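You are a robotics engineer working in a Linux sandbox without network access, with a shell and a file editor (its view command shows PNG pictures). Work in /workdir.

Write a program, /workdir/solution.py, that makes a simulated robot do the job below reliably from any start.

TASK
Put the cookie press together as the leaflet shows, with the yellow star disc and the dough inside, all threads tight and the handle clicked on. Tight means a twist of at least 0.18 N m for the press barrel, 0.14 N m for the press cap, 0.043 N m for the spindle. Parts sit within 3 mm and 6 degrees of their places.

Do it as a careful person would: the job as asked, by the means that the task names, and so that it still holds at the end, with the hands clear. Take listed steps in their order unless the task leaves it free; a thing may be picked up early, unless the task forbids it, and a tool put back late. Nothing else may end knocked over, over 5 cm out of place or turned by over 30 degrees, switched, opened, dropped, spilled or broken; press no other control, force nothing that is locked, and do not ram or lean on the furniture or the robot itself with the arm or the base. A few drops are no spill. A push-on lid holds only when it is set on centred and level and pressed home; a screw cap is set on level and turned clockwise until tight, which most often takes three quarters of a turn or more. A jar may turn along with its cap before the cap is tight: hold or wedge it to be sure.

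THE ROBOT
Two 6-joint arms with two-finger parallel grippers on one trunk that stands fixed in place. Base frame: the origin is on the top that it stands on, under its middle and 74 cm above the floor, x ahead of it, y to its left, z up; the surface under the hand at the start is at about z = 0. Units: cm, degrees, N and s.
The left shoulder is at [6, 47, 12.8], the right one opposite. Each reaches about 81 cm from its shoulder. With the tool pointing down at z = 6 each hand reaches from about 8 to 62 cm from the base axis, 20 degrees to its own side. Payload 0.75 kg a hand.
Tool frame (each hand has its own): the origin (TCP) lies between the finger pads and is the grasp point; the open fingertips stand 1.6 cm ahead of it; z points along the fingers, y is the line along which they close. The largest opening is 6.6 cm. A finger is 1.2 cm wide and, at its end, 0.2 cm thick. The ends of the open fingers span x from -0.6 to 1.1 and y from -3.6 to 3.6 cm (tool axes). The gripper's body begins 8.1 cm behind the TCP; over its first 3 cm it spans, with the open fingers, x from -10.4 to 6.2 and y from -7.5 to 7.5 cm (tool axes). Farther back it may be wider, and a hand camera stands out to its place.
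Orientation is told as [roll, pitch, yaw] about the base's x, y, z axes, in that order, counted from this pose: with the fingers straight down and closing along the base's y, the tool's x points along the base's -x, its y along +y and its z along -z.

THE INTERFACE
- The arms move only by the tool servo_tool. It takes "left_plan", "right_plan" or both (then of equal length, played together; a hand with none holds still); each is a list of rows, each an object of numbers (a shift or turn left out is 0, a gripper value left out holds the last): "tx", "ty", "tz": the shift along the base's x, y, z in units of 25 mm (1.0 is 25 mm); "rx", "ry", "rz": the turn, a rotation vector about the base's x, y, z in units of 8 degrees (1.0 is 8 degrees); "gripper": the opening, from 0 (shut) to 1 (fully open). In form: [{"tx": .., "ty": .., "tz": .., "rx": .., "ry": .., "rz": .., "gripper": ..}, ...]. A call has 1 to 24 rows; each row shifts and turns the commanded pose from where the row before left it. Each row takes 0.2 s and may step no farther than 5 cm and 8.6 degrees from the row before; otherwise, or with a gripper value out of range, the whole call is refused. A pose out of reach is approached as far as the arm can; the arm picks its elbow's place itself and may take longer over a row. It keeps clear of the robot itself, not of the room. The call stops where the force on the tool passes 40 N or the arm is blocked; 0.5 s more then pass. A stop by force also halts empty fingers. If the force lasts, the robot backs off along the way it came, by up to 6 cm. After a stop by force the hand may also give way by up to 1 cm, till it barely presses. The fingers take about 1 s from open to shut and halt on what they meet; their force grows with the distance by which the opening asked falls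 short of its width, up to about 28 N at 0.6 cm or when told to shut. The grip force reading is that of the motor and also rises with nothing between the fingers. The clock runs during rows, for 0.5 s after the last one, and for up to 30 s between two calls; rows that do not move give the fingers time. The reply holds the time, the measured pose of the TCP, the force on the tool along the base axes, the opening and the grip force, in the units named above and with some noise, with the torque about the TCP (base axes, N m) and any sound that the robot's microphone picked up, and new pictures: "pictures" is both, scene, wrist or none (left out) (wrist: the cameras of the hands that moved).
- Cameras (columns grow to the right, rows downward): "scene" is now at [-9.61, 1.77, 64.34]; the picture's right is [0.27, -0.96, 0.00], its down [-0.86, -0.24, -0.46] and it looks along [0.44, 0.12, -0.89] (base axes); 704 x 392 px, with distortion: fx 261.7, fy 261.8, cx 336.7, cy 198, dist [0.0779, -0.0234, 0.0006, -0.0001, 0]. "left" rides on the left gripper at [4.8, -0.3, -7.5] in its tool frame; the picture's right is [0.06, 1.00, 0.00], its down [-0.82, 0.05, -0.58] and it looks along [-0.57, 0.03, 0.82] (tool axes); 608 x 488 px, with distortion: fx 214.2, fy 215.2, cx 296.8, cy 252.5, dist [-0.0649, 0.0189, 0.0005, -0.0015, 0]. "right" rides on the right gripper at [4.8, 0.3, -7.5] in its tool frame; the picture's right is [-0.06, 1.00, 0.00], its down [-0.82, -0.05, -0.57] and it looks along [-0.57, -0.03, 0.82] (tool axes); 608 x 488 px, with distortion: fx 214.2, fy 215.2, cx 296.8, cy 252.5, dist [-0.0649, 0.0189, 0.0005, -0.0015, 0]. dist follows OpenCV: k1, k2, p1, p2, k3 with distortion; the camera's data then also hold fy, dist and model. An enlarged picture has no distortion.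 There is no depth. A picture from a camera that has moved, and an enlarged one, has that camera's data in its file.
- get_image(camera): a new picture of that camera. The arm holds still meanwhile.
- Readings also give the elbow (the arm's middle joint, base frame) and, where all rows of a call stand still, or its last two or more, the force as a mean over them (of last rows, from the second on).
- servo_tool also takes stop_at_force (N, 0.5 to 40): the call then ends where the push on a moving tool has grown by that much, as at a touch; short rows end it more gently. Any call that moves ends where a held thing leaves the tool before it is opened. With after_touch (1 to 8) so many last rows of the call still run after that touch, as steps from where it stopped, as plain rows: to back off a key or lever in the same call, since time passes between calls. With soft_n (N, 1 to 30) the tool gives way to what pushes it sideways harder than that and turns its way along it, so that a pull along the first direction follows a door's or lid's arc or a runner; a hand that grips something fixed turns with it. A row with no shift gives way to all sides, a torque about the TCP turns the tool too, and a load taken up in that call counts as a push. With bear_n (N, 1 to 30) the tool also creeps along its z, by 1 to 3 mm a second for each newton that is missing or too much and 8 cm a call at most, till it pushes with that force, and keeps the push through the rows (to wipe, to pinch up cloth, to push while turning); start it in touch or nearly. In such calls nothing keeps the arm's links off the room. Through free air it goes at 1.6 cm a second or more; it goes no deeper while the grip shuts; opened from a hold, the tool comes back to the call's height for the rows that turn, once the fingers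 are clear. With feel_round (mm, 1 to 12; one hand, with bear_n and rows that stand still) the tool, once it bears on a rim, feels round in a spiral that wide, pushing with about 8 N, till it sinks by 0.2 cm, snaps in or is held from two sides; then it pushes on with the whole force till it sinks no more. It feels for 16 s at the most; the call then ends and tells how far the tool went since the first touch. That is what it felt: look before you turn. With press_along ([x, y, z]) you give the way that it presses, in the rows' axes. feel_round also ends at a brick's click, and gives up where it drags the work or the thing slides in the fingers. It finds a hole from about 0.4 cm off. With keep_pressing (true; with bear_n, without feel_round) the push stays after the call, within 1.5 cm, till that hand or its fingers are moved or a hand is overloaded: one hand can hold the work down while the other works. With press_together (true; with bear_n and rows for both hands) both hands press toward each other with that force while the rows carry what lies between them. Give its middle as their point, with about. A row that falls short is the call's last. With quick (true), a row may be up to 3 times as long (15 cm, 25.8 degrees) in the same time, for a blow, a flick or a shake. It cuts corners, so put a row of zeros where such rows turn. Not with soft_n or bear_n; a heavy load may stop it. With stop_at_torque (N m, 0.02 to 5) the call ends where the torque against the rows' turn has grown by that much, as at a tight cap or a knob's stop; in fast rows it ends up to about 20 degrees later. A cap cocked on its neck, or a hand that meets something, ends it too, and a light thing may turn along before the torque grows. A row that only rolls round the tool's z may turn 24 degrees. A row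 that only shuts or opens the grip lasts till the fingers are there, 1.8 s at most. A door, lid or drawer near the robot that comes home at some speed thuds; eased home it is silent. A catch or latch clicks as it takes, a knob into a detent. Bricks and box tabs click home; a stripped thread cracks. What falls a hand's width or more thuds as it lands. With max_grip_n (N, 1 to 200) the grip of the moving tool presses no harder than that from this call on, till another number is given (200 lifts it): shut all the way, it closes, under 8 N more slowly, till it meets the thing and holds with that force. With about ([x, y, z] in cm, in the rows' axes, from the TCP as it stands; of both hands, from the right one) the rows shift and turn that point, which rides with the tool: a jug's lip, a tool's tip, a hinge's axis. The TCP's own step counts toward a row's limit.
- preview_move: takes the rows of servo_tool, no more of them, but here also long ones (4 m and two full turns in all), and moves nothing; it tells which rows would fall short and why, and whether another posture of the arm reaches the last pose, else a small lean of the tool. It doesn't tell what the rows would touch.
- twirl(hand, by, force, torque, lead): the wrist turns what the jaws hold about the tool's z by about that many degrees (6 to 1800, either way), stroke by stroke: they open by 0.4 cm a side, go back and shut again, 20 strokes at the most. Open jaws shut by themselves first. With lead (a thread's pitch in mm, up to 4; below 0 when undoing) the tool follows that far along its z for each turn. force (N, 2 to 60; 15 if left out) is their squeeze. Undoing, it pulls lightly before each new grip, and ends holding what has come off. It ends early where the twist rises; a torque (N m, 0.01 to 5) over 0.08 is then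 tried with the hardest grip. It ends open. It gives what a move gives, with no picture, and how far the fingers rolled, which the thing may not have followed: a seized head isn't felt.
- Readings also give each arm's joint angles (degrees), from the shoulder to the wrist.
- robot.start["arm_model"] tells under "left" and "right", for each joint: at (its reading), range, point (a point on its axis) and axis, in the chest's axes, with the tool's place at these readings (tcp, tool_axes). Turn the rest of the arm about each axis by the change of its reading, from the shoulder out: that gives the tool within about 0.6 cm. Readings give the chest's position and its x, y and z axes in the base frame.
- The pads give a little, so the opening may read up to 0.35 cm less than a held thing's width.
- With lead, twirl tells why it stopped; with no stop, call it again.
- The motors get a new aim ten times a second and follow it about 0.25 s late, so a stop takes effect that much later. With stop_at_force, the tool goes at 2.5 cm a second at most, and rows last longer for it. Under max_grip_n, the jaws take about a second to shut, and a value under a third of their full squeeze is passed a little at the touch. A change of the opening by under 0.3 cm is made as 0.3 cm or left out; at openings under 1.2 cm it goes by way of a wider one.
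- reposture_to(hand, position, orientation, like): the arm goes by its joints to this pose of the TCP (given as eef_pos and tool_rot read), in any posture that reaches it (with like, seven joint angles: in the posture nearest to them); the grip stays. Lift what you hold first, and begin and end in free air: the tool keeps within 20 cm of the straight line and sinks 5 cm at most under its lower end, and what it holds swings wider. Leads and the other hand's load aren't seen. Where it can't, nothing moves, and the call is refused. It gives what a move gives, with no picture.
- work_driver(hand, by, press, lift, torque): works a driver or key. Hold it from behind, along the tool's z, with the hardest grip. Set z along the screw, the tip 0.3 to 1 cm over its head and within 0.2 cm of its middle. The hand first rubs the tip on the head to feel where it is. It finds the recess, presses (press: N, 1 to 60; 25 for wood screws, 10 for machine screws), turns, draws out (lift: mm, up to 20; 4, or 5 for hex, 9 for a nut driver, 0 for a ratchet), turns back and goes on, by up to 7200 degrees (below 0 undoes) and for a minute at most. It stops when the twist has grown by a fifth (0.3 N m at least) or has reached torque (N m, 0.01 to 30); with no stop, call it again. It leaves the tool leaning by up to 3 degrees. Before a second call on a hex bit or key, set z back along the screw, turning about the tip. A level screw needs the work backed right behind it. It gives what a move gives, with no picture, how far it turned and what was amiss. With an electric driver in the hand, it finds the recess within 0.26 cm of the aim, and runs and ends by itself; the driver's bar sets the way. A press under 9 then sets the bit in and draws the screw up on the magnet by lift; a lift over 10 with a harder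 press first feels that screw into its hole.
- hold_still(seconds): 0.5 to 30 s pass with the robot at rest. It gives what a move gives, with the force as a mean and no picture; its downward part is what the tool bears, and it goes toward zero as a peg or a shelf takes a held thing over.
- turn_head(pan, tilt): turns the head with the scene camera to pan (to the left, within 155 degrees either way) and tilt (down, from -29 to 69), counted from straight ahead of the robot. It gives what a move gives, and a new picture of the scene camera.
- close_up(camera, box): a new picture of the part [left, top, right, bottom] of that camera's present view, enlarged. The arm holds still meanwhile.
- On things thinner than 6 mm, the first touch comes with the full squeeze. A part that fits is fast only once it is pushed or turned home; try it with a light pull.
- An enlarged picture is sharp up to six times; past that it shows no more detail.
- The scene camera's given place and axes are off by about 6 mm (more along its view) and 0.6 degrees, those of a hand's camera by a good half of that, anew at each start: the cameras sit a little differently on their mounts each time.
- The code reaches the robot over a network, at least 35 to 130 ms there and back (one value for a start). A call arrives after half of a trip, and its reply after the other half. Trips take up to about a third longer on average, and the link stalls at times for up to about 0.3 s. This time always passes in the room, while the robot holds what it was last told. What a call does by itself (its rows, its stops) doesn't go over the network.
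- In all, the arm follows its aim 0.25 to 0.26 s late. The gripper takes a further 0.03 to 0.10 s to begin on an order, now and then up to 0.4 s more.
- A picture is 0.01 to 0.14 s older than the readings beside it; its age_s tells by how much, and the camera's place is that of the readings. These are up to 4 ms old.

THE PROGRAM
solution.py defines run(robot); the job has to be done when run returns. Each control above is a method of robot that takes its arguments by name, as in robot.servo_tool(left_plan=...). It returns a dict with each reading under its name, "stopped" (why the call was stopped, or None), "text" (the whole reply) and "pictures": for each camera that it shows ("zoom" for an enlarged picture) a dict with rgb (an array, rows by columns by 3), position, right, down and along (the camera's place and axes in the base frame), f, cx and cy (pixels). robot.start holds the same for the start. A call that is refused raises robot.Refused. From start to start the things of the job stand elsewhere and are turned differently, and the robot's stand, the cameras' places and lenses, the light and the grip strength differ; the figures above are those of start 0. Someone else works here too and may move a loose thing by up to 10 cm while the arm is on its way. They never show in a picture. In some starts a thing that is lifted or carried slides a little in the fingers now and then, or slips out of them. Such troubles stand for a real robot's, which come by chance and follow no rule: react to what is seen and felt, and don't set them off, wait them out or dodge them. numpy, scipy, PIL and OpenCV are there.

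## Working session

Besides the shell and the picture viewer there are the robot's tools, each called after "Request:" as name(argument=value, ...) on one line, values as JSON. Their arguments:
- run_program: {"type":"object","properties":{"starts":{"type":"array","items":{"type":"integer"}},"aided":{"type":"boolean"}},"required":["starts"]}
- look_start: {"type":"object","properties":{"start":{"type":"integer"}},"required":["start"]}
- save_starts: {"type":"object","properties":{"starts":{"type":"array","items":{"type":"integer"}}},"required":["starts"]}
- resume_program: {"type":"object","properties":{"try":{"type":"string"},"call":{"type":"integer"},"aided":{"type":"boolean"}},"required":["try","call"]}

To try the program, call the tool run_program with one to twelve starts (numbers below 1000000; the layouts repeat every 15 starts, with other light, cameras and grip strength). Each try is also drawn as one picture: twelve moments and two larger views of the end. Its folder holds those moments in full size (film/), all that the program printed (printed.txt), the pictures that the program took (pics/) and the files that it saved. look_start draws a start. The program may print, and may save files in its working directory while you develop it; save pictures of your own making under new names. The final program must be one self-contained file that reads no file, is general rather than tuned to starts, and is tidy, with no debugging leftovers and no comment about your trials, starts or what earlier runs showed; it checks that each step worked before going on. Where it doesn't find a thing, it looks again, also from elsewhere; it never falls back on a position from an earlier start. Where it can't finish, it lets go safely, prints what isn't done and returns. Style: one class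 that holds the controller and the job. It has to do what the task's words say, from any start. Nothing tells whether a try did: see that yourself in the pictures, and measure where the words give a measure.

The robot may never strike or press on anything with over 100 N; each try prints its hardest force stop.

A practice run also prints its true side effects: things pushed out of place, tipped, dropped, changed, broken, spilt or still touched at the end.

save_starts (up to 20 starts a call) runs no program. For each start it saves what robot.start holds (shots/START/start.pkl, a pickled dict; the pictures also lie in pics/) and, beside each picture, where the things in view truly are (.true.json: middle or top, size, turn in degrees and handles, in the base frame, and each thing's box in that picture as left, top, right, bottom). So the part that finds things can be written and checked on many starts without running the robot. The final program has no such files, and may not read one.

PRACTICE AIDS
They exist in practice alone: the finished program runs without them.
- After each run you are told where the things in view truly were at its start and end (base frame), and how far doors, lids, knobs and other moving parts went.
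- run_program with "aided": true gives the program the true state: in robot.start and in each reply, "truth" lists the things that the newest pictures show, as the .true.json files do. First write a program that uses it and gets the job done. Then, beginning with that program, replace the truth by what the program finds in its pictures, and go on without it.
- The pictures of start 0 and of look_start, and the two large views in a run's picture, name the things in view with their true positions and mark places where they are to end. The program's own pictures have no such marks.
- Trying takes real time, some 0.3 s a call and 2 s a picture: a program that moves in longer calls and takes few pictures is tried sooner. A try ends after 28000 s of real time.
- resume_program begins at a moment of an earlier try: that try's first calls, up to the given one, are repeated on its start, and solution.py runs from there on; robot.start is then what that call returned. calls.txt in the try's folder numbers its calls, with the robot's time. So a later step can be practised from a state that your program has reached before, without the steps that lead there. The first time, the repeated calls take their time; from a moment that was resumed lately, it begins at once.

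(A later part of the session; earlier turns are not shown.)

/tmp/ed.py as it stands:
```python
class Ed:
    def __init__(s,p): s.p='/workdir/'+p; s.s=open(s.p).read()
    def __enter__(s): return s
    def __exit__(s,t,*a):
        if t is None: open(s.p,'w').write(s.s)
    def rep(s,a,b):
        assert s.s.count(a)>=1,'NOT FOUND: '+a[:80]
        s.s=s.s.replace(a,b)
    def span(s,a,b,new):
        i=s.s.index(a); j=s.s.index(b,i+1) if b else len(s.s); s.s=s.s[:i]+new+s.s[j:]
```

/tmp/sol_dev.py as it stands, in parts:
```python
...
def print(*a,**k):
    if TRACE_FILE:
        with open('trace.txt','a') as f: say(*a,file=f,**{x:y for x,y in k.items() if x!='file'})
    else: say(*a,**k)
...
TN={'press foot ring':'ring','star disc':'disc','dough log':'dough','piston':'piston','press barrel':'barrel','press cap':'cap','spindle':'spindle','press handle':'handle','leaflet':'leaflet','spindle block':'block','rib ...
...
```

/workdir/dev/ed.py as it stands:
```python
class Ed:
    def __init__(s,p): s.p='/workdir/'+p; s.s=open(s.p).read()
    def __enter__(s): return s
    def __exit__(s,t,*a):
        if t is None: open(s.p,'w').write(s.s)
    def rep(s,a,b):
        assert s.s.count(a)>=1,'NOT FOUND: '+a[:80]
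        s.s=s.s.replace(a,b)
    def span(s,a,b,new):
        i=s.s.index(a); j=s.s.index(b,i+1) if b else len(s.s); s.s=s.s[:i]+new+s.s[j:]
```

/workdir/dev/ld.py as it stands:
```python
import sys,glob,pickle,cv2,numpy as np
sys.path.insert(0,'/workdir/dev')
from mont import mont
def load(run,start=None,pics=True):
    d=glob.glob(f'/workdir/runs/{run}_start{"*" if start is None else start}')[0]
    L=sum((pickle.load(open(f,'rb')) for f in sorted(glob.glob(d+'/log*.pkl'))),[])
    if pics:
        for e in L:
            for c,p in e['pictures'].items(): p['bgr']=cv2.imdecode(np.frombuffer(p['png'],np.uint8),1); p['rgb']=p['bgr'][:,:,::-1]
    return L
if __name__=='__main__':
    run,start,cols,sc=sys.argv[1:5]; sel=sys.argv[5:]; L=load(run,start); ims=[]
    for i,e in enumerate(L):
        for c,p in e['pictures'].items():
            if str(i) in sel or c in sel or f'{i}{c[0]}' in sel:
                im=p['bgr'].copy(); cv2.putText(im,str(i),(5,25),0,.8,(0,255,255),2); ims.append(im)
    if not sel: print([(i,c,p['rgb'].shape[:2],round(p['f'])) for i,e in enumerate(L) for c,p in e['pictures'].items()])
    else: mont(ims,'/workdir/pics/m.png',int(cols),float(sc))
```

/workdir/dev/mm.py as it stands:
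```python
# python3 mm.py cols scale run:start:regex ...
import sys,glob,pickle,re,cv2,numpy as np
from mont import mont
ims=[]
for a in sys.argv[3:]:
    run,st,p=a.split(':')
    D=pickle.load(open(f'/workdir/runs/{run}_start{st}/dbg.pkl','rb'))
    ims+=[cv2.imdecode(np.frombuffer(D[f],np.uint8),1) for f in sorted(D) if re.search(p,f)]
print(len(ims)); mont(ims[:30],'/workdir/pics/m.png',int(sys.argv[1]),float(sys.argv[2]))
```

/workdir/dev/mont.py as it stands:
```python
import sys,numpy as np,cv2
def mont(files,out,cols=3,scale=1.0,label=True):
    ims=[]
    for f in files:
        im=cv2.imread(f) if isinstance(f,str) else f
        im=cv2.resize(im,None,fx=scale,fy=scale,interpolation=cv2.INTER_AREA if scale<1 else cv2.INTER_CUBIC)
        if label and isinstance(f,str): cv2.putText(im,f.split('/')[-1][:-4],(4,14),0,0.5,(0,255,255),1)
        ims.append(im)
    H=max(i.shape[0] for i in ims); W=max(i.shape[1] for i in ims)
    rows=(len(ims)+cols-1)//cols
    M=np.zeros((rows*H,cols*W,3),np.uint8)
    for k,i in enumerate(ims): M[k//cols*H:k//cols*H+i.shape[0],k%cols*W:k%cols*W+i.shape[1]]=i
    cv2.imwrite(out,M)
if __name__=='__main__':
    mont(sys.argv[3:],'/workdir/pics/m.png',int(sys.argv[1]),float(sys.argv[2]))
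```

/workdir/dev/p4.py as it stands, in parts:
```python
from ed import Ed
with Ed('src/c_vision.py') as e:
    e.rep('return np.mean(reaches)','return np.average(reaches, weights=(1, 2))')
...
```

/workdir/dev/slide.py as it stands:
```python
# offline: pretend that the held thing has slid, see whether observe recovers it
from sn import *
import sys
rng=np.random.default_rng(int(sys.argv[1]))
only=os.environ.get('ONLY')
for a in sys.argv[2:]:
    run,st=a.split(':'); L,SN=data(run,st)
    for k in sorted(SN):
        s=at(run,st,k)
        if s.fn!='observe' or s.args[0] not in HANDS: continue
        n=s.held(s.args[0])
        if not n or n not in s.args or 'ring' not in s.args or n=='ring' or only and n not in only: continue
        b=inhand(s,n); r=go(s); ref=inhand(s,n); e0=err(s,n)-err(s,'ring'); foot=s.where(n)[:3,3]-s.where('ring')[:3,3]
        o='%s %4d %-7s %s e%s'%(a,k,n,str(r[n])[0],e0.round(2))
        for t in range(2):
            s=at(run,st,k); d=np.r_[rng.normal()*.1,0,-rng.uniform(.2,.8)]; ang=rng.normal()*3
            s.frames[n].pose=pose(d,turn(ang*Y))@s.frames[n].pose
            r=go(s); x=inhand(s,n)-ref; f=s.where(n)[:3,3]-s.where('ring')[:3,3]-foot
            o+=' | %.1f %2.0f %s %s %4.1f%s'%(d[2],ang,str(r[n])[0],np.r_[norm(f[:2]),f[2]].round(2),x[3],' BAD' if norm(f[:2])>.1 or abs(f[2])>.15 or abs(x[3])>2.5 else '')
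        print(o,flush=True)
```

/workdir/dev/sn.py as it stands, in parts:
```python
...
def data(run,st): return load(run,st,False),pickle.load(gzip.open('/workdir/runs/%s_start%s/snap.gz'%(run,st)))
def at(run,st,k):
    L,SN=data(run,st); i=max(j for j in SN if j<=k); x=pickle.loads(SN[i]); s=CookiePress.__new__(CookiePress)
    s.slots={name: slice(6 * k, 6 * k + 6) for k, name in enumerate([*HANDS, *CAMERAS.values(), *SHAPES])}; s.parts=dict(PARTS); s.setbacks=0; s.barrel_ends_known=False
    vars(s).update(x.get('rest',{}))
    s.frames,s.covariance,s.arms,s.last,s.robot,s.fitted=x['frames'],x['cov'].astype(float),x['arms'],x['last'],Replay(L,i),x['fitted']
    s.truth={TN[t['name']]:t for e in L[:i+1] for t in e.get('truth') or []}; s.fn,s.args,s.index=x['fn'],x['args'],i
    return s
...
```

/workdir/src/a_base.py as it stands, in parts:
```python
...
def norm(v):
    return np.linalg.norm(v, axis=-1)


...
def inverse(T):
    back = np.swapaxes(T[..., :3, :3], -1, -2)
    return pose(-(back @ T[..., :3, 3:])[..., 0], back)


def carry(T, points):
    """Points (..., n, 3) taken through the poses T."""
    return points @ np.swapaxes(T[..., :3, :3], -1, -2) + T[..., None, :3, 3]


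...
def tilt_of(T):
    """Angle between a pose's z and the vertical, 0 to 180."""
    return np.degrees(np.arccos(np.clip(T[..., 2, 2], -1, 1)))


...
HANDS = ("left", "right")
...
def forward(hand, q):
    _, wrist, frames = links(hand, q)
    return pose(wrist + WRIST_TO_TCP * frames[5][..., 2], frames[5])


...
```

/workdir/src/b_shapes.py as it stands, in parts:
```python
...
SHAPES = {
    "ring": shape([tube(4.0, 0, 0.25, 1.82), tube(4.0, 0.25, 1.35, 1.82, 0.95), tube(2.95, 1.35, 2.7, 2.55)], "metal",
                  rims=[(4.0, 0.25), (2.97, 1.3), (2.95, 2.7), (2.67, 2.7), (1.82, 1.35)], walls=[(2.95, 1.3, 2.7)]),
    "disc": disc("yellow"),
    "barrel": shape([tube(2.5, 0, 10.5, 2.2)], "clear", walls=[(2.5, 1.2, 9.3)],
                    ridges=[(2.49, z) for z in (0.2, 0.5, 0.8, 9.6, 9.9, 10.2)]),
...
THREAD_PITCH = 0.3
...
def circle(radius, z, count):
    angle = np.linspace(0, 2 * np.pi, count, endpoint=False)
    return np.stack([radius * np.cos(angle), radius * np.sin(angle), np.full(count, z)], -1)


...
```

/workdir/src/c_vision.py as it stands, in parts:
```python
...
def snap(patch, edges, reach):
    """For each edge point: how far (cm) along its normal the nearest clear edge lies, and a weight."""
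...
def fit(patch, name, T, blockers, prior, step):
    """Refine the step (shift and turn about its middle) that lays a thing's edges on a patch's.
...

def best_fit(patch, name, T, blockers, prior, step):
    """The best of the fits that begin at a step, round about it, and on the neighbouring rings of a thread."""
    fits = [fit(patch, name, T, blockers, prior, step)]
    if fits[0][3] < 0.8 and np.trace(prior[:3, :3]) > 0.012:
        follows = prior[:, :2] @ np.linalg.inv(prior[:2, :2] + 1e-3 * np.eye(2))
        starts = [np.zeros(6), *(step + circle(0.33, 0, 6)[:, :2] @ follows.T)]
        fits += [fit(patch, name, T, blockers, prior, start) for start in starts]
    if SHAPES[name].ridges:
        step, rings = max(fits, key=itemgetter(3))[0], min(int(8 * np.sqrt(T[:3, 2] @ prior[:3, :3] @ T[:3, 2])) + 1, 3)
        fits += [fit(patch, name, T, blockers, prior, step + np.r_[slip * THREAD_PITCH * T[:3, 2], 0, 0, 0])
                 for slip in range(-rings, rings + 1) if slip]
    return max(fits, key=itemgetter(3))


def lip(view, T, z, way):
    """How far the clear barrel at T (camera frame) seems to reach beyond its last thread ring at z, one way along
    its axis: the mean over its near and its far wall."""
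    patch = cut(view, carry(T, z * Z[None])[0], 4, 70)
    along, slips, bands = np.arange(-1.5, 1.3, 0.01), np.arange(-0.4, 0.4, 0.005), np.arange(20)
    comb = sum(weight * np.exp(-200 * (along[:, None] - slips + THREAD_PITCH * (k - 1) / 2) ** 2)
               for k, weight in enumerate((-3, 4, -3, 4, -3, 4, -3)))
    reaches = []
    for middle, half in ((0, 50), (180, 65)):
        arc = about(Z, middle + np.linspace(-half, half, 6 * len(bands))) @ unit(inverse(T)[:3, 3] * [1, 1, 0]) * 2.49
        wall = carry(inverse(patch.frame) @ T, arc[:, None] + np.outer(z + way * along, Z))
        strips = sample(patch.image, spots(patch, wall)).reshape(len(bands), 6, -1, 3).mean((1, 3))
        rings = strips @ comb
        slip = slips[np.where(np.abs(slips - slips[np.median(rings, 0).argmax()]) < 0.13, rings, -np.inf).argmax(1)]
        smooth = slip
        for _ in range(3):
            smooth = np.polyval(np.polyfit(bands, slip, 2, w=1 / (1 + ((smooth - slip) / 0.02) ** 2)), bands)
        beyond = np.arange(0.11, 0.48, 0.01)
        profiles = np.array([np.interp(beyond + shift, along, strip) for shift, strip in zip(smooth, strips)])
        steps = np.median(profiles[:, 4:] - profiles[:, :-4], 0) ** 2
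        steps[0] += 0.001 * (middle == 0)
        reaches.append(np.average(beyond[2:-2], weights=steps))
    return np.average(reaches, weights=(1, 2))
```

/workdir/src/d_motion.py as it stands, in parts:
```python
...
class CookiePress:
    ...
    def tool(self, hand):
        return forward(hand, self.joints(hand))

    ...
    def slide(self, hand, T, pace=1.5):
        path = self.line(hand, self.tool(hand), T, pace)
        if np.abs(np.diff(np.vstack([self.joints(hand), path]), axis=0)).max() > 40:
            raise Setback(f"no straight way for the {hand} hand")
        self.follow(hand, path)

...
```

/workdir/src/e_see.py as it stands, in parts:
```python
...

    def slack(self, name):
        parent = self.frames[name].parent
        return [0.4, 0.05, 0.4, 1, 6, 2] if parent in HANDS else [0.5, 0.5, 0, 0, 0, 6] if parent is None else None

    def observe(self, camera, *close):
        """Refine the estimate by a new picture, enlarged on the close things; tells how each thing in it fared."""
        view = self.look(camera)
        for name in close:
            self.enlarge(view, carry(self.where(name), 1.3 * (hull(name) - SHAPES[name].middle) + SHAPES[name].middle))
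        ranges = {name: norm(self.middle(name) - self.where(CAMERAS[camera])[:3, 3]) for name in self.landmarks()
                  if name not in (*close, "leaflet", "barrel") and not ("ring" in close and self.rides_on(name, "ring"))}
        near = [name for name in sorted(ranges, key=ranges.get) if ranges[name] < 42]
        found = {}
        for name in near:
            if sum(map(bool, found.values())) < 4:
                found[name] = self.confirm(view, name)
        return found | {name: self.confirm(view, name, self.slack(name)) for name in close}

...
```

```bash
cd /workdir/dev && sed -i 's/s.barrel_ends_known=False$/s.barrel_ends_known=False; s.clicked=False/' sn.py && cat > slides.py <<'EOF'
# true slides: jumps of the true middle in the calibrated tool frame
from sn import *
import sys
for d in sorted(glob.glob('/workdir/runs/%s/snap.gz'%sys.argv[1])):
    run,st=d.split('/')[-2].split('_start'); L,SN=data(run,st); off=None; prev=None
    for i,e in enumerate(L):
        if i in SN: off={h:a.offsets for h,a in pickle.loads(SN[i])['arms'].items()}
        if 'left the tool' in e.get('text',''): print(run,st,i,'DROP',prev and prev[0])
        if 'joint' not in e or not off: continue
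        h,c,q,sag,n=e['joint']
        t=next((t for t in e.get('truth') or [] if TN[t['name']]==n),None)
        if not n: prev=None
        if not t: continue
        p=carry(inverse(forward(h,q+off[h])),np.array([t['centre']]))[0]
        if prev and prev[0]==n and norm(p-prev[1])>.27: print(run,st,i,n,(p-prev[1]).round(2),'rows',len(e['kw'][h+'_plan']),'F',e[h+'_contact_force'][2],'tilt',prev[2],t['tilt'],'tool %.0f'%(180-tilt_of(forward(h,q+off[h]))))
        prev=n,p,t['tilt']
EOF
python3 slides.py '04[2-6]*'
```

```text
042 2 100 disc [ 0.07 -0.49 -0.05] rows 23 F -1.4 tilt 1 1 tool 1
042 2 241 barrel [ 0.11 -0.39 -0.  ] rows 20 F -4.9 tilt 0 1 tool 1
042 2 395 dough [-0.15  0.25  0.03] rows 20 F -9.8 tilt 1 0 tool 1
042 2 479 piston [-0.3  -0.18 -0.17] rows 1 F -4.0 tilt 0 0 tool 0
042 2 606 cap [ 0.64 -0.03 -0.06] rows 11 F -4.1 tilt 0 0 tool 0
042 4 166 DROP disc
042 5 160 DROP disc
042 5 295 barrel [ 0.22 -0.46  0.71] rows 24 F 3.1 tilt 90 2 tool 60
042 5 343 barrel [0.83 0.32 0.06] rows 18 F -2.7 tilt 1 0 tool 1
042 5 374 barrel [ 0.54 -0.45 -0.1 ] rows 8 F 10.5 tilt 0 0 tool 1
042 5 375 barrel [-0.17 -0.71  0.01] rows 8 F 13.6 tilt 0 0 tool 2
042 5 376 barrel [-0.68  0.   -0.11] rows 8 F 16.3 tilt 0 0 tool 2
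042 5 377 barrel [-0.39  0.54 -0.04] rows 8 F 9.5 tilt 0 0 tool 2
042 5 378 barrel [0.31 0.53 0.02] rows 7 F 15.5 tilt 0 0 tool 2
042 5 394 barrel [ 0.46 -0.49  0.03] rows 8 F 23.1 tilt 0 0 tool 1
042 5 395 barrel [-0.23 -0.61 -0.06] rows 8 F 22.4 tilt 0 0 tool 0
042 5 396 barrel [-0.68 -0.03 -0.01] rows 8 F 23.9 tilt 0 0 tool 0
042 5 397 barrel [-0.29  0.59 -0.05] rows 8 F 25.1 tilt 0 0 tool 0
042 5 398 barrel [0.36 0.52 0.03] rows 8 F 18.1 tilt 0 0 tool 0
042 5 414 barrel [ 0.31 -0.17 -0.04] rows 4 F 20.6 tilt 0 0 tool 0
042 5 415 barrel [ 0.15 -0.32 -0.05] rows 4 F 19.7 tilt 0 0 tool 0
042 5 416 barrel [-0.07 -0.36 -0.44] rows 4 F 17.3 tilt 0 0 tool 1
042 5 417 barrel [-0.25 -0.26 -0.57] rows 4 F 13.1 tilt 0 0 tool 1
042 5 461 dough [-0.32 -0.69  0.13] rows 8 F -7.8 tilt 0 0 tool 0
042 5 538 piston [ 0.09 -0.41  0.12] rows 1 F -4.7 tilt 0 0 tool 0
042 5 661 cap [-0.22  0.74 -0.05] rows 8 F 6.4 tilt 0 0 tool 1
042 5 662 cap [0.57 0.46 0.05] rows 8 F 4.8 tilt 0 0 tool 1
042 5 663 cap [ 0.7  -0.32 -0.05] rows 8 F 11.5 tilt 0 0 tool 1
042 5 664 cap [-0.03 -0.77  0.05] rows 8 F 6.8 tilt 0 0 tool 1
042 5 665 cap [-0.5  -0.3   0.01] rows 6 F 5.8 tilt 0 0 tool 2
042 5 681 cap [-0.39  0.68  0.05] rows 8 F 16.2 tilt 0 0 tool 0
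042 5 682 cap [ 0.47  0.61 -0.07] rows 8 F 16.9 tilt 0 0 tool 0
042 5 683 cap [ 0.79 -0.17  0.04] rows 8 F 18.2 tilt 0 0 tool 0
042 5 684 cap [ 0.14 -0.8  -0.05] rows 8 F 20.0 tilt 0 0 tool 0
042 5 685 cap [-0.57 -0.43  0.05] rows 8 F 18.8 tilt 0 0 tool 0
042 5 698 cap [-0.23  0.23 -0.03] rows 4 F 18.9 tilt 0 0 tool 0
042 5 699 cap [-0.11  0.36 -0.06] rows 4 F 17.5 tilt 0 0 tool 0
042 5 700 cap [ 0.14  0.37 -0.02] rows 4 F 17.5 tilt 0 0 tool 0
042 5 701 cap [0.28 0.23 0.11] rows 4 F 21.5 tilt 0 0 tool 0
042 5 702 cap [ 0.38  0.02 -0.08] rows 4 F 16.6 tilt 0 0 tool 0
042 5 703 cap [ 0.4  -0.2  -0.02] rows 4 F 18.9 tilt 0 0 tool 0
042 5 704 cap [ 0.16 -0.34  0.06] rows 4 F 23.0 tilt 0 0 tool 1
042 5 705 cap [-0.08 -0.41 -0.03] rows 4 F 20.1 tilt 0 0 tool 1
042 5 706 cap [-0.27 -0.28 -0.05] rows 4 F 19.7 tilt 0 0 tool 0
042 5 751 spindle [-0.71  0.08  0.02] rows 23 F -7.6 tilt 0 1 tool 0
042 5 785 spindle [-0.14  0.78  0.05] rows 8 F 0.0 tilt 0 0 tool 1
042 5 786 spindle [0.65 0.4  0.04] rows 8 F 3.0 tilt 0 0 tool 1
042 5 787 spindle [ 0.66 -0.32 -0.07] rows 8 F 7.2 tilt 0 0 tool 1
042 5 788 spindle [-0.1  -0.81  0.04] rows 8 F 8.9 tilt 0 0 tool 1
042 5 789 spindle [-0.55 -0.28 -0.05] rows 6 F 6.4 tilt 0 0 tool 1
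042 5 805 spindle [-0.27  0.7  -0.04] rows 8 F 3.6 tilt 0 0 tool 1
042 5 806 spindle [0.51 0.53 0.06] rows 8 F 1.7 tilt 0 1 tool 1
042 5 807 spindle [ 0.68 -0.2  -0.05] rows 8 F 5.6 tilt 1 1 tool 1
042 5 808 spindle [ 0.12 -0.79 -0.02] rows 8 F 12.2 tilt 1 0 tool 1
042 5 809 spindle [-0.61 -0.4   0.06] rows 8 F 10.9 tilt 0 0 tool 1
042 5 825 spindle [-0.33  0.71 -0.06] rows 8 F 4.3 tilt 0 0 tool 1
042 5 826 spindle [0.5  0.57 0.05] rows 8 F 2.0 tilt 0 0 tool 1
042 5 827 spindle [ 0.74 -0.22 -0.06] rows 8 F 2.0 tilt 0 0 tool 1
042 5 828 spindle [ 0.12 -0.74  0.  ] rows 8 F 8.3 tilt 0 0 tool 0
042 5 829 spindle [-0.57 -0.42 -0.03] rows 8 F 11.7 tilt 0 0 tool 0
042 5 845 spindle [-0.26  0.28  0.08] rows 4 F 3.9 tilt 0 0 tool 1
042 5 846 spindle [-0.1   0.44 -0.03] rows 4 F 8.0 tilt 0 0 tool 1
042 5 847 spindle [ 0.17  0.36 -0.01] rows 4 F 3.7 tilt 0 0 tool 1
042 5 848 spindle [0.37 0.26 0.05] rows 4 F 5.6 tilt 0 0 tool 1
042 5 849 spindle [ 0.37 -0.   -0.1 ] rows 4 F 5.0 tilt 0 0 tool 1
042 5 946 handle [-0.02 -0.03 -0.34] rows 3 F 27.7 tilt 0 0 tool 0
042 5 947 handle [ 0.01  0.02 -0.95] rows 4 F 25.3 tilt 0 0 tool 1
043 3 211 barrel [ 0.36 -0.17 -0.26] rows 3 F 3.0 tilt 91 2 tool 52
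043 3 259 barrel [-0.68 -0.61  0.11] rows 13 F -3.5 tilt 1 1 tool 0
043 3 291 barrel [-0.37  0.35 -0.04] rows 8 F 9.4 tilt 0 0 tool 1
043 3 292 barrel [0.27 0.45 0.02] rows 8 F 18.0 tilt 0 0 tool 1
043 3 293 barrel [ 0.42  0.02 -0.06] rows 8 F 17.3 tilt 0 0 tool 1
043 3 294 barrel [ 0.28 -0.43  0.02] rows 8 F 11.8 tilt 0 0 tool 0
043 3 295 barrel [-0.24 -0.36 -0.04] rows 6 F 12.6 tilt 0 0 tool 0
043 3 311 barrel [-0.37  0.32 -0.13] rows 8 F 22.7 tilt 0 0 tool 1
043 3 312 barrel [ 0.07  0.45 -0.07] rows 8 F 26.6 tilt 0 0 tool 0
043 3 313 barrel [0.49 0.14 0.  ] rows 8 F 27.5 tilt 0 0 tool 1
043 3 314 barrel [ 0.29 -0.44 -0.06] rows 8 F 24.1 tilt 0 0 tool 1
043 3 315 barrel [-0.18 -0.42  0.01] rows 8 F 23.2 tilt 0 0 tool 1
043 3 331 barrel [-0.26  0.07 -0.08] rows 4 F 28.7 tilt 0 0 tool 1
043 3 333 barrel [-0.06  0.23 -0.33] rows 4 F 22.3 tilt 0 0 tool 1
043 3 334 barrel [ 0.06  0.31 -0.7 ] rows 4 F 15.9 tilt 0 0 tool 2
043 3 393 dough [ 0.    0.13 -0.55] rows 23 F 3.2 tilt 90 2 tool 52
043 3 615 cap [ 0.37  0.32 -0.13] rows 24 F -4.7 tilt 0 1 tool 0
043 3 649 cap [-0.08 -0.42 -0.05] rows 8 F 5.7 tilt 0 0 tool 0
043 3 650 cap [-0.38 -0.11  0.05] rows 8 F 8.2 tilt 0 0 tool 0
043 3 651 cap [-0.37  0.27  0.02] rows 8 F 7.8 tilt 0 0 tool 0
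043 3 652 cap [ 0.19  0.45 -0.06] rows 8 F 12.8 tilt 0 0 tool 0
043 3 653 cap [0.3  0.09 0.07] rows 6 F 8.0 tilt 0 0 tool 0
043 3 665 cap [ 0.08 -0.45 -0.03] rows 8 F 17.2 tilt 0 0 tool 0
043 3 666 cap [-0.38 -0.22 -0.05] rows 8 F 21.9 tilt 0 0 tool 0
043 3 667 cap [-0.37  0.22  0.03] rows 8 F 20.4 tilt 0 0 tool 0
043 3 668 cap [ 0.04  0.43 -0.04] rows 8 F 19.0 tilt 0 0 tool 0
043 3 669 cap [0.37 0.13 0.03] rows 8 F 21.0 tilt 0 0 tool 0
043 3 727 cap [ 0.25 -0.13  0.06] rows 4 F 17.3 tilt 0 0 tool 1
043 3 729 cap [-0.07 -0.3  -0.  ] rows 4 F 17.7 tilt 0 1 tool 1
043 3 747 cap [-0.16  0.21 -0.03] rows 4 F 21.7 tilt 0 0 tool 0
043 3 750 cap [ 0.35  0.13 -0.  ] rows 4 F 20.1 tilt 0 0 tool 0
043 3 751 cap [ 0.27 -0.08 -0.01] rows 4 F 21.8 tilt 0 0 tool 0
043 3 879 spindle [ 0.02 -0.49  0.08] rows 8 F 0.2 tilt 0 0 tool 0
043 3 880 spindle [-0.51 -0.19 -0.01] rows 8 F -8.0 tilt 0 1 tool 1
043 3 881 spindle [-0.24  0.35 -0.  ] rows 8 F 4.0 tilt 1 1 tool 1
043 3 882 spindle [ 0.12  0.38 -0.02] rows 8 F 8.0 tilt 1 1 tool 0
043 3 883 spindle [ 0.3   0.09 -0.03] rows 6 F 7.4 tilt 1 1 tool 0
043 3 899 spindle [ 0.12 -0.4  -0.05] rows 8 F 5.5 tilt 0 0 tool 1
043 3 900 spindle [-0.41 -0.3   0.1 ] rows 8 F 0.2 tilt 0 1 tool 1
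043 3 901 spindle [-0.37  0.26 -0.08] rows 8 F 0.3 tilt 1 0 tool 1
043 3 902 spindle [0.08 0.38 0.06] rows 8 F 1.6 tilt 0 0 tool 1
043 3 903 spindle [ 0.36  0.19 -0.05] rows 8 F 8.7 tilt 0 0 tool 1
043 3 919 spindle [ 0.06 -0.49  0.06] rows 8 F 5.5 tilt 0 0 tool 1
043 3 920 spindle [-0.48 -0.09 -0.05] rows 8 F 5.3 tilt 0 1 tool 1
043 3 921 spindle [-0.36  0.24  0.04] rows 8 F 3.1 tilt 1 1 tool 2
043 3 922 spindle [ 0.13  0.42 -0.04] rows 8 F 8.1 tilt 1 0 tool 1
043 3 923 spindle [ 0.41  0.11 -0.09] rows 8 F 9.2 tilt 0 0 tool 2
043 3 939 spindle [ 0.18 -0.27 -0.04] rows 4 F 8.3 tilt 0 0 tool 1
043 3 946 spindle [ 0.1   0.26 -0.06] rows 4 F 4.4 tilt 0 0 tool 1
043 3 964 spindle [ 0.04 -0.24 -0.24] rows 4 F 14.5 tilt 0 0 tool 1
043 3 965 spindle [-0.12 -0.22 -0.16] rows 4 F 3.7 tilt 0 0 tool 1
044 30 428 barrel [-0.21  0.05 -0.47] rows 4 F 16.3 tilt 0 0 tool 1
044 30 429 barrel [-0.12  0.05 -0.32] rows 4 F 13.9 tilt 0 0 tool 1
044 30 448 barrel [ 0.04 -0.12 -0.57] rows 4 F 18.2 tilt 0 0 tool 1
044 30 449 barrel [-0.02 -0.07 -0.42] rows 4 F 10.7 tilt 0 0 tool 1
044 30 453 barrel [-0.03  0.17 -0.24] rows 4 F 11.2 tilt 0 0 tool 1
044 30 475 barrel [ 0.11 -0.12 -1.04] rows 4 F 19.4 tilt 0 0 tool 3
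044 30 476 barrel [-0.22 -0.07 -0.59] rows 4 F 15.6 tilt 0 0 tool 4
044 30 479 barrel [-0.15  0.06 -0.37] rows 4 F 9.1 tilt 0 0 tool 4
044 30 562 ring [0.1  0.25 0.41] rows 11 F 2.6 tilt 1 2 tool 28
044 30 629 barrel [-0.07 -0.02 -0.36] rows 1 F 29.1 tilt 0 0 tool 3
044 30 630 barrel [-0.01 -0.01 -0.27] rows 1 F 28.9 tilt 0 0 tool 3
044 30 632 barrel [ 0.22 -0.01 -0.57] rows 1 F 25.6 tilt 0 0 tool 2
044 30 634 barrel [ 0.06  0.03 -0.29] rows 1 F 30.2 tilt 0 0 tool 3
044 30 678 ring [-0.19  0.26  0.07] rows 1 F 2.9 tilt 2 1 tool 29
044 30 752 barrel [ 0.27 -0.03  0.05] rows 20 F -1.2 tilt 1 2 tool 1
044 30 759 barrel [-0.03  0.03 -0.38] rows 1 F 27.3 tilt 0 0 tool 0
044 30 760 barrel [ 0.02  0.03 -0.38] rows 1 F 25.6 tilt 0 0 tool 1
044 30 762 barrel [-0.01  0.02 -0.45] rows 1 F 27.7 tilt 0 0 tool 2
044 30 763 barrel [-0.01  0.   -0.41] rows 1 F 26.2 tilt 0 0 tool 2
044 30 816 barrel [ 0.31  0.29 -0.09] rows 13 F 3.0 tilt 0 0 tool 0
044 30 823 barrel [-0.01 -0.05 -0.4 ] rows 1 F 25.0 tilt 0 0 tool 0
044 30 824 barrel [-0.02 -0.01 -0.27] rows 1 F 28.5 tilt 0 0 tool 1
044 30 825 barrel [-0.03 -0.01 -0.38] rows 1 F 27.8 tilt 0 0 tool 1
044 30 826 barrel [-0.01 -0.02 -0.31] rows 1 F 30.1 tilt 0 0 tool 2
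044 30 880 ring [0.08 0.41 0.3 ] rows 17 F 2.2 tilt 3 1 tool 31
044 36 158 disc [ 0.09 -0.28  0.08] rows 7 F -0.9 tilt 0 0 tool 1
044 36 253 barrel [-0.11  0.05 -0.34] rows 4 F 3.8 tilt 90 1 tool 44
044 36 304 barrel [-0.12 -0.83  0.01] rows 22 F -4.9 tilt 1 0 tool 2
044 36 337 barrel [-0.24  0.52  0.05] rows 8 F 5.6 tilt 0 0 tool 1
044 36 338 barrel [ 0.44  0.39 -0.03] rows 8 F 4.7 tilt 0 1 tool 1
044 36 339 barrel [ 0.6  -0.12 -0.06] rows 8 F 5.7 tilt 1 1 tool 0
044 36 340 barrel [-0.02 -0.58  0.03] rows 8 F 8.6 tilt 1 0 tool 1
044 36 341 barrel [-0.48 -0.28  0.06] rows 7 F 5.3 tilt 0 0 tool 1
044 36 360 barrel [-0.28  0.49  0.03] rows 8 F 20.1 tilt 0 0 tool 1
044 36 361 barrel [ 0.34  0.48 -0.07] rows 8 F 17.8 tilt 0 0 tool 1
044 36 362 barrel [ 0.55 -0.11  0.  ] rows 8 F 18.6 tilt 0 0 tool 1
044 36 363 barrel [ 0.11 -0.57 -0.06] rows 8 F 19.4 tilt 0 0 tool 0
044 36 364 barrel [-0.38 -0.36  0.02] rows 8 F 17.8 tilt 0 0 tool 0
044 36 382 barrel [-0.25  0.18 -0.08] rows 4 F 25.3 tilt 0 0 tool 1
044 36 383 barrel [-0.13  0.3  -0.07] rows 4 F 24.1 tilt 0 0 tool 1
044 36 384 barrel [ 0.1   0.34 -0.14] rows 4 F 22.9 tilt 0 0 tool 2
044 36 385 barrel [ 0.26  0.27 -0.72] rows 4 F 15.2 tilt 0 0 tool 2
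044 36 386 barrel [ 0.16 -0.04 -0.51] rows 4 F 10.8 tilt 0 0 tool 3
044 36 387 barrel [ 0.25 -0.1  -0.21] rows 4 F 10.6 tilt 0 0 tool 3
044 36 388 barrel [ 0.14 -0.24 -0.04] rows 4 F 7.2 tilt 0 0 tool 3
044 36 389 barrel [-0.03 -0.37 -0.02] rows 4 F 12.7 tilt 0 0 tool 3
044 36 390 barrel [-0.25 -0.22 -0.33] rows 4 F 5.1 tilt 0 0 tool 4
044 36 391 barrel [-0.22 -0.14 -0.14] rows 4 F 10.2 tilt 0 0 tool 4
044 36 407 barrel [-0.21  0.13 -0.59] rows 4 F 15.7 tilt 0 0 tool 1
044 36 408 barrel [-0.15  0.22 -0.28] rows 4 F 13.0 tilt 0 0 tool 1
044 36 409 barrel [ 0.05  0.31 -0.23] rows 4 F 12.8 tilt 0 0 tool 1
044 36 410 barrel [ 0.16  0.22 -0.07] rows 4 F 12.2 tilt 0 0 tool 2
044 36 411 barrel [ 0.29  0.1  -0.29] rows 4 F 5.7 tilt 0 0 tool 2
044 36 412 barrel [ 0.28 -0.12 -0.05] rows 4 F 7.2 tilt 0 0 tool 3
044 36 413 barrel [ 0.17 -0.28 -0.17] rows 4 F 7.7 tilt 0 0 tool 2
044 36 414 barrel [ 0.09 -0.28 -0.15] rows 4 F 4.8 tilt 0 0 tool 3
044 36 415 barrel [-0.21 -0.28  0.  ] rows 4 F 7.5 tilt 0 0 tool 3
044 36 416 barrel [-0.22 -0.11 -0.14] rows 4 F 5.7 tilt 0 0 tool 3
044 36 435 barrel [-0.07  0.14 -0.8 ] rows 4 F 17.4 tilt 0 0 tool 0
044 36 436 barrel [-0.07  0.24 -0.52] rows 4 F 9.6 tilt 0 0 tool 1
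044 36 437 barrel [ 0.12  0.34 -0.12] rows 4 F 12.6 tilt 0 0 tool 1
044 36 439 barrel [ 0.22  0.08 -0.25] rows 4 F 10.3 tilt 0 0 tool 2
044 36 440 barrel [ 0.25 -0.22 -0.16] rows 4 F 7.0 tilt 0 0 tool 2
044 36 442 barrel [-0.01 -0.37  0.04] rows 4 F 5.7 tilt 0 0 tool 2
044 36 443 barrel [-0.18 -0.24 -0.04] rows 4 F 8.7 tilt 0 0 tool 2
044 36 444 barrel [-0.29 -0.11 -0.1 ] rows 4 F 7.3 tilt 0 0 tool 2
044 36 533 ring [ 0.83 -0.42 -0.39] rows 8 F 3.2 tilt 1 1 tool 30
044 36 585 ring [ 0.81 -0.3  -0.53] rows 4 F -0.8 tilt 1 0 tool 29
044 36 663 barrel [-0.04 -0.1  -0.64] rows 1 F 25.5 tilt 0 0 tool 1
044 36 665 barrel [-0.04 -0.01 -0.29] rows 1 F 28.9 tilt 0 0 tool 1
044 36 667 barrel [-0.06 -0.03 -0.35] rows 1 F 24.1 tilt 0 0 tool 1
046 31 123 ring [-0.02 -0.36  0.08] rows 13 F -1.5 tilt 0 0 tool 0
046 31 317 barrel [ 0.01  0.39 -0.26] rows 2 F 3.9 tilt 90 1 tool 44
046 31 371 barrel [ 0.06 -0.51  0.01] rows 22 F -4.2 tilt 0 0 tool 1
046 31 402 barrel [-0.28  0.13 -0.09] rows 8 F 12.6 tilt 1 2 tool 3
046 31 403 barrel [-0.17  0.23 -0.04] rows 8 F 12.0 tilt 2 1 tool 4
046 31 404 barrel [ 0.28  0.27 -0.12] rows 8 F 14.6 tilt 1 1 tool 4
046 31 405 barrel [ 0.35 -0.22 -0.06] rows 8 F 10.7 tilt 1 2 tool 3
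046 31 406 barrel [ 0.08 -0.27  0.11] rows 7 F 13.6 tilt 2 1 tool 4
046 31 424 barrel [-0.32  0.15  0.04] rows 8 F 16.2 tilt 0 0 tool 0
046 31 425 barrel [ 0.06  0.46 -0.05] rows 8 F 18.0 tilt 0 0 tool 0
046 31 426 barrel [0.3  0.08 0.02] rows 8 F 16.7 tilt 0 0 tool 0
046 31 427 barrel [ 0.26 -0.26 -0.09] rows 8 F 18.9 tilt 0 0 tool 0
046 31 428 barrel [-0.1  -0.33  0.05] rows 8 F 17.3 tilt 0 0 tool 0
046 31 449 barrel [-0.01  0.08 -0.43] rows 4 F 20.2 tilt 0 0 tool 2
046 31 709 cap [0.23 0.69 0.01] rows 14 F -5.4 tilt 1 0 tool 0
046 31 732 cap [ 0.15 -0.32  0.02] rows 8 F 14.7 tilt 0 0 tool 1
046 31 733 cap [-0.2  -0.34 -0.07] rows 8 F 15.4 tilt 0 0 tool 2
046 31 734 cap [-0.32  0.11  0.01] rows 8 F 19.5 tilt 0 0 tool 1
046 31 735 cap [-0.11  0.35 -0.08] rows 8 F 11.7 tilt 0 0 tool 1
046 31 736 cap [0.19 0.21 0.05] rows 6 F 13.9 tilt 0 0 tool 1
046 31 751 cap [ 0.25 -0.28 -0.06] rows 8 F 17.3 tilt 0 0 tool 0
046 31 752 cap [-0.17 -0.35  0.04] rows 8 F 17.5 tilt 0 0 tool 1
046 31 753 cap [-0.36  0.01 -0.09] rows 8 F 25.2 tilt 0 0 tool 0
046 31 754 cap [-0.15  0.34  0.04] rows 8 F 27.8 tilt 0 0 tool 0
046 31 755 cap [ 0.22  0.26 -0.11] rows 8 F 27.0 tilt 0 0 tool 0
046 31 775 cap [-0.06 -0.17 -0.27] rows 4 F 19.7 tilt 0 0 tool 1
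046 31 824 spindle [-0.26  0.31 -0.06] rows 19 F -7.5 tilt 0 1 tool 1
046 31 860 spindle [ 0.28 -0.23  0.04] rows 8 F 8.7 tilt 1 1 tool 3
046 31 862 spindle [-0.27 -0.03 -0.  ] rows 8 F 10.4 tilt 1 1 tool 3
046 31 863 spindle [-0.13  0.23 -0.06] rows 8 F 6.7 tilt 1 1 tool 3
046 31 878 spindle [ 0.23 -0.25  0.03] rows 8 F 16.1 tilt 0 0 tool 0
046 31 879 spindle [-0.13 -0.29 -0.07] rows 8 F 12.8 tilt 0 0 tool 0
046 31 880 spindle [-0.37 -0.02  0.05] rows 8 F 7.9 tilt 0 0 tool 0
046 31 881 spindle [-0.11  0.26 -0.05] rows 8 F 15.1 tilt 0 0 tool 0
046 31 882 spindle [0.15 0.24 0.05] rows 8 F 13.0 tilt 0 0 tool 0
046 31 900 spindle [ 0.21 -0.27 -0.07] rows 8 F 1.3 tilt 0 0 tool 1
046 31 901 spindle [-0.14 -0.3   0.03] rows 8 F 4.9 tilt 0 0 tool 1
046 31 902 spindle [-0.32  0.02  0.03] rows 8 F 5.1 tilt 0 0 tool 1
046 31 903 spindle [-0.12  0.31 -0.06] rows 8 F 12.5 tilt 0 0 tool 1
046 31 904 spindle [0.22 0.22 0.04] rows 8 F 1.9 tilt 0 0 tool 2
046 31 968 handle [ 0.36  0.18 -0.12] rows 3 F -9.2 tilt 1 1 tool 0
046 34 1109 DROP cap
046 38 274 barrel [-0.38 -0.13  0.18] rows 19 F -5.2 tilt 0 1 tool 0
046 38 352 barrel [ 0.15  0.03 -0.3 ] rows 4 F 18.7 tilt 0 0 tool 1
046 38 427 dough [0.22 0.41 0.08] rows 3 F -2.9 tilt 3 1 tool 0
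046 38 641 cap [ 0.14 -0.26  0.02] rows 8 F -5.2 tilt 0 0 tool 1
046 39 167 ring [-0.26 -0.2  -0.17] rows 23 F 4.4 tilt 1 0 tool 1
046 39 433 barrel [0.15 0.13 0.22] rows 24 F 3.6 tilt 90 1 tool 44
046 39 477 barrel [-0.14 -0.13  0.5 ] rows 10 F -4.5 tilt 0 1 tool 1
046 39 590 barrel [-0.2   0.35 -0.05] rows 1 F 13.8 tilt 2 0 tool 3
046 39 597 barrel [-0.06  0.03 -0.55] rows 1 F 30.4 tilt 0 0 tool 3
046 39 601 barrel [ 0.13 -0.01 -0.54] rows 1 F 31.5 tilt 0 0 tool 3
046 39 602 barrel [-0.04 -0.04 -0.34] rows 1 F 29.0 tilt 0 0 tool 3
046 39 604 barrel [-0.03 -0.   -0.32] rows 1 F 33.8 tilt 0 0 tool 2
```

```bash
cd /workdir/dev && cat > /tmp/e1.py <<'EOF'
from ed import Ed
with Ed('src/e_see.py') as e:
    e.span("    def slack","    def observe",'''    def slack(self, name):
        """How far a thing may have shifted unnoticed: down through the fingers, or over the table."""
        parent = self.frames[name].parent
        if parent in HANDS:
            return [0.1 + 0.4 * abs(self.tool(parent)[2, 0]), 0.03, 0.45, 0.5, 3, 1]
        return [0.5, 0.5, 0, 0, 0, 6] if parent is None else None

''')
with Ed('src/c_vision.py') as e:
    e.span("def best_fit","def lip(view",'''def best_fit(patch, name, T, blockers, prior, step):
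    """The best of the fits that begin at a step, round about it, and along the axis, where a thread's rings look alike."""
    def best(starts):
        return max((fit(patch, name, T, blockers, prior, start) for start in starts), key=itemgetter(3))

    axis = np.r_[T[:3, 2], 0, 0, 0]
    play = min(int(14 * np.sqrt(axis @ prior @ axis)), 6)
    result = best([step])
    if result[3] < 0.8 and np.trace(prior[:3, :3]) > 0.012:
        follows = prior[:, :2] @ np.linalg.inv(prior[:2, :2] + 1e-3 * np.eye(2))
        result = best([step, *(step + circle(0.33, 0, 6)[:, :2] @ follows.T), *np.outer(np.arange(-play, play + 1), 0.15 * axis)])
    if SHAPES[name].ridges:
        result = best(result[0] + np.outer([-1, 0, 1], THREAD_PITCH * axis))
    return result


''')
EOF
PYTHONPATH=. python3 /tmp/e1.py
cat > sl.sh <<'EOF'
(python3 slide.py 0 046:31 046:34 044:36 > /tmp/s1.txt & python3 slide.py 1 046:38 043:3 042:5 > /tmp/s2.txt; wait); cat /tmp/s1.txt /tmp/s2.txt | sed -E 's/ +/ /g' | sort -k3,3 -s > /tmp/s.txt
awk '{n[$3]+=2; b[$3]+=gsub(/BAD/,"")} END {for (k in n) printf "%s %d/%d; ", k, b[k], n[k]; print ""}' /tmp/s.txt
EOF
time bash sl.sh; grep BAD /tmp/s.txt | cut -c1-120 | head -30
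```

```text
spindle 4/22; barrel 5/24; cap 0/20; dough 6/20; piston 4/20; disc 2/24; handle 12/20; 
046:34 780 barrel T e[-0.05 -0.02 -0.01] | -0.5 3 T [0.35 0.41] -2.0 BAD | -0.2 2 T [ 0.05 -0. ] -0.6
044:36 305 barrel T e[-0.09 -0.11 0.11] | -0.3 1 T [0.17 0.24] -1.0 BAD | -0.3 -4 T [ 0.02 -0.01] 0.2
044:36 317 barrel T e[-0.02 -0.08 0.1 ] | -0.2 -1 T [0.01 0.16] 0.6 BAD | -0.6 -2 T [0.02 0.09] 0.6
046:38 287 barrel T e[-0.04 -0.02 0.14] | -0.4 0 T [ 0. -0.03] -0.1 | -0.5 3 T [0.37 0.39] -2.2 BAD
043:3 274 barrel T e[ 0. -0.1 0.88] | -0.7 4 T [0.1 0.07] -0.9 BAD | -0.3 -5 T [0.02 0.03] 0.1
046:34 177 disc T e[0.02 0.07 0.1 ] | -0.8 2 T [0.01 0.03] -0.8 | -0.8 5 T [0.21 0.39] -4.7 BAD
043:3 114 disc T e[-0.04 0.01 0.09] | -0.4 -0 T [0.03 0.05] -0.2 | -0.5 -7 T [ 0.06 -0.19] 5.1 BAD
046:31 541 dough T e[ 0.01 -0.02 -0.04] | -0.4 -2 T [0.04 0.37] -0.5 BAD | -0.6 1 T [0.06 0.33] -1.2 BAD
046:31 553 dough T e[-0.02 0.03 0.26] | -0.4 -0 T [ 0.03 -0.29] 0.3 BAD | -0.5 1 T [0.08 0.23] 0.0 BAD
046:38 428 dough T e[-0.03 -0. 0.01] | -0.6 -1 T [ 0.02 -0.16] -1.0 BAD | -0.3 1 T [ 0.02 -0.05] -0.1
042:5 462 dough T e[0.02 0.04 0.08] | -0.5 0 T [ 0.04 -0.06] 0.5 | -0.5 1 T [ 0.04 -0.18] -0.7 BAD
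046:31 969 handle T e[0.1 0.04 0.16] | -0.8 5 T [ 0.28 -0.01] -1.1 BAD | -0.8 3 T [0.02 0.01] -0.9
046:31 981 handle T e[0.05 0.05 0.01] | -0.5 1 T [0.02 0.51] -0.5 BAD | -0.4 -3 T [0.11 0.04] 2.8 BAD
046:34 1475 handle T e[-0.12 -0.04 -0.24] | -0.4 5 T [0.15 0.3 ] -5.5 BAD | -0.5 -4 T [0.01 0.06] 1.0
046:34 1482 handle T e[-0.07 -0.01 -0.06] | -0.4 3 T [0.24 0.07] -3.7 BAD | -0.7 1 T [ 0.1 -0.09] -2.7 BAD
046:38 919 handle T e[0.11 0.02 0.15] | -0.6 1 T [ 0.04 -0.07] -2.4 | -0.8 -4 T [ 0.03 -0.02] 2.8 BAD
043:3 1074 handle T e[ 0. -0.16 0.07] | -0.4 -6 T [ 0.07 -0.13] 3.3 BAD | -0.6 -1 T [ 0. -0.05] 2.6 BAD
043:3 1083 handle T e[-0. -0.19 0.1 ] | -0.4 2 T [ 0.16 -0.38] -3.7 BAD | -0.8 1 T [0.11 0.12] 0.5 BAD
042:5 902 handle T e[0.04 0. 0.08] | -0.4 1 T [ 0.05 -0.09] -1.4 | -0.6 -2 T [ 0.02 -0.19] -1.0 BAD
046:31 622 piston T e[ 0.02 0.01 -0.03] | -0.7 2 T [0.03 0.08] 0.2 | -0.5 5 T [0.14 0.31] -3.4 BAD
046:31 631 piston T e[-0.01 0.01 -0.1 ] | -0.4 1 T [0.05 0.12] 0.7 | -0.3 6 T [0.09 0.17] -3.7 BAD
046:34 1027 piston T e[0.02 0.05 0.05] | -0.5 0 T [0.02 0.15] 0.9 | -0.7 -2 T [0.04 0.23] -2.9 BAD
046:34 1040 piston T e[0.01 0.06 0.03] | -0.6 -2 T [ 0.02 -0.02] -0.3 | -0.5 1 T [0.06 0.21] -3.2 BAD
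046:31 837 spindle T e[ 0.03 -0.03 -0.03] | -0.8 2 T [0.05 0.19] 0.8 BAD | -0.6 2 T [ 0.01 -0.12] -0.6
046:34 1307 spindle T e[-0.13 0.01 0.12] | -0.4 -3 T [ 0.04 -0.11] 0.4 | -0.3 -4 T [ 0.14 -0.58] 1.5 BAD
046:34 1335 spindle T e[-0.02 0.02 0.18] | -0.4 -4 T [ 0.05 -0.08] 0.7 | -0.8 -1 T [ 0.06 -0.27] -0.5 BAD
043:3 861 spindle T e[ 0.03 -0.07 0.08] | -0.4 -3 T [0.02 0.08] 0.7 | -0.4 5 T [ 0.18 -0.07] -1.6 BAD
real	2m2.259s
user	3m49.175s
sys	0m3.945s
```

```bash
cd /workdir/dev && cat > /tmp/e1.py <<'EOF'
from ed import Ed
with Ed('src/c_vision.py') as e:
    e.span("def best_fit","def lip(view",'''def best_fit(patch, name, T, blockers, prior, step):
    """The best of the fits that begin at a step and, unless that one is good, round about it and all over the prior.
    A thread's rings look alike, so the neighbouring ones are tried as well."""
    def best(starts):
        return max((fit(patch, name, T, blockers, prior, start) for start in starts), key=itemgetter(3))

    axis, result = np.r_[T[:3, 2], 0, 0, 0], best([step])
    if result[3] < 0.8 and np.trace(prior[:3, :3]) > 0.012:
        follows = prior[:, :2] @ np.linalg.inv(prior[:2, :2] + 1e-3 * np.eye(2))
        scattered = np.random.default_rng(0).multivariate_normal(np.zeros(6), prior, 20 if axis @ prior @ axis > 0.05 else 0)
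        result = best([step, 0 * step, *(step + circle(0.33, 0, 6)[:, :2] @ follows.T), *scattered, *-scattered])
    return best(result[0] + np.outer([-1, 0, 1], THREAD_PITCH * axis)) if SHAPES[name].ridges else result


''')
EOF
PYTHONPATH=. python3 /tmp/e1.py
time bash sl.sh; grep BAD /tmp/s.txt | grep -E "barrel|handle" | cut -c1-120 | head -30; ONLY=barrel python3 slide.py 0 046:39 | head -2
```

```text
spindle 4/22; barrel 5/24; cap 0/20; dough 6/20; piston 5/20; disc 2/24; handle 9/20; 
046:34 780 barrel T e[-0.05 -0.02 -0.01] | -0.5 3 T [0.35 0.41] -2.0 BAD | -0.2 2 T [ 0.05 -0. ] -0.6
044:36 305 barrel T e[-0.09 -0.11 0.11] | -0.3 1 T [0.17 0.24] -1.0 BAD | -0.3 -4 T [ 0.02 -0.01] 0.2
044:36 317 barrel T e[-0.02 -0.08 0.1 ] | -0.2 -1 T [0.01 0.16] 0.6 BAD | -0.6 -2 T [0.02 0.09] 0.6
046:38 287 barrel T e[-0.04 -0.02 0.14] | -0.4 0 T [ 0. -0.03] -0.1 | -0.5 3 T [0.37 0.39] -2.2 BAD
043:3 274 barrel T e[ 0. -0.1 0.88] | -0.7 4 T [0.1 0.07] -0.9 BAD | -0.3 -5 T [ 0.03 -0. ] -0.3
046:31 969 handle T e[0.1 0.04 0.16] | -0.8 5 T [0.08 0.07] -1.1 | -0.8 3 T [0.06 0.13] -2.8 BAD
046:31 981 handle T e[0.05 0.05 0.23] | -0.5 1 T [0.02 0.28] -0.5 BAD | -0.4 -3 T [ 0.05 -0.06] 1.0
046:34 1475 handle T e[-0.11 -0.03 -0.26] | -0.4 5 T [0.13 0.33] -5.1 BAD | -0.5 -4 T [0.03 0.08] 2.4
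046:34 1482 handle T e[-0.07 -0.01 -0.11] | -0.4 3 T [0.15 0.01] -3.1 BAD | -0.7 1 T [ 0.11 -0.04] -2.8 BAD
046:38 919 handle T e[0.11 0.02 0.15] | -0.6 1 T [ 0.04 -0.07] -2.4 | -0.8 -4 T [ 0.03 -0.02] 2.8 BAD
043:3 1074 handle T e[ 0. -0.16 0.07] | -0.4 -6 T [ 0.05 -0.03] 0.6 | -0.6 -1 T [ 0. -0.04] 2.5 BAD
043:3 1083 handle T e[-0. -0.19 0.1 ] | -0.4 2 T [ 0.07 -0.01] 0.7 | -0.8 1 T [0.11 0.1 ] 0.6 BAD
042:5 902 handle T e[0.04 0. 0.08] | -0.4 1 T [ 0.05 -0.1 ] -1.5 | -0.6 -2 T [ 0.02 -0.19] -1.0 BAD
046:39  478 barrel  T e[-0.03 -0.05  0.16] | -0.4  2 T [0.02 0.03] -0.1 | -0.7  1 T [0.03 0.05] -0.1
046:39  489 barrel  T e[-0.05 -0.21  0.41] | -0.6 -2 T [ 0.13 -0.17]  0.8 BAD | -0.7  0 T [ 0.08 -0.22] -0.0 BAD
real	2m19.987s
user	4m18.784s
sys	0m3.694s
Traceback (most recent call last):
  File "/workdir/dev/slide.py", line 20, in <module>
    print(o,flush=True)
    ~~~~~^^^^^^^^^^^^^^
  File "src", line 1752, in print
BrokenPipeError: [Errno 32] Broken pipe
Exception ignored on flushing sys.stdout:
BrokenPipeError: [Errno 32] Broken pipe
```

```bash
cd /workdir/dev && python3 mm.py 4 1.2 046:31:097._han 046:31:098._han 046:34:14[78]._han 046:38:09[23]._han
```

```text
11
```

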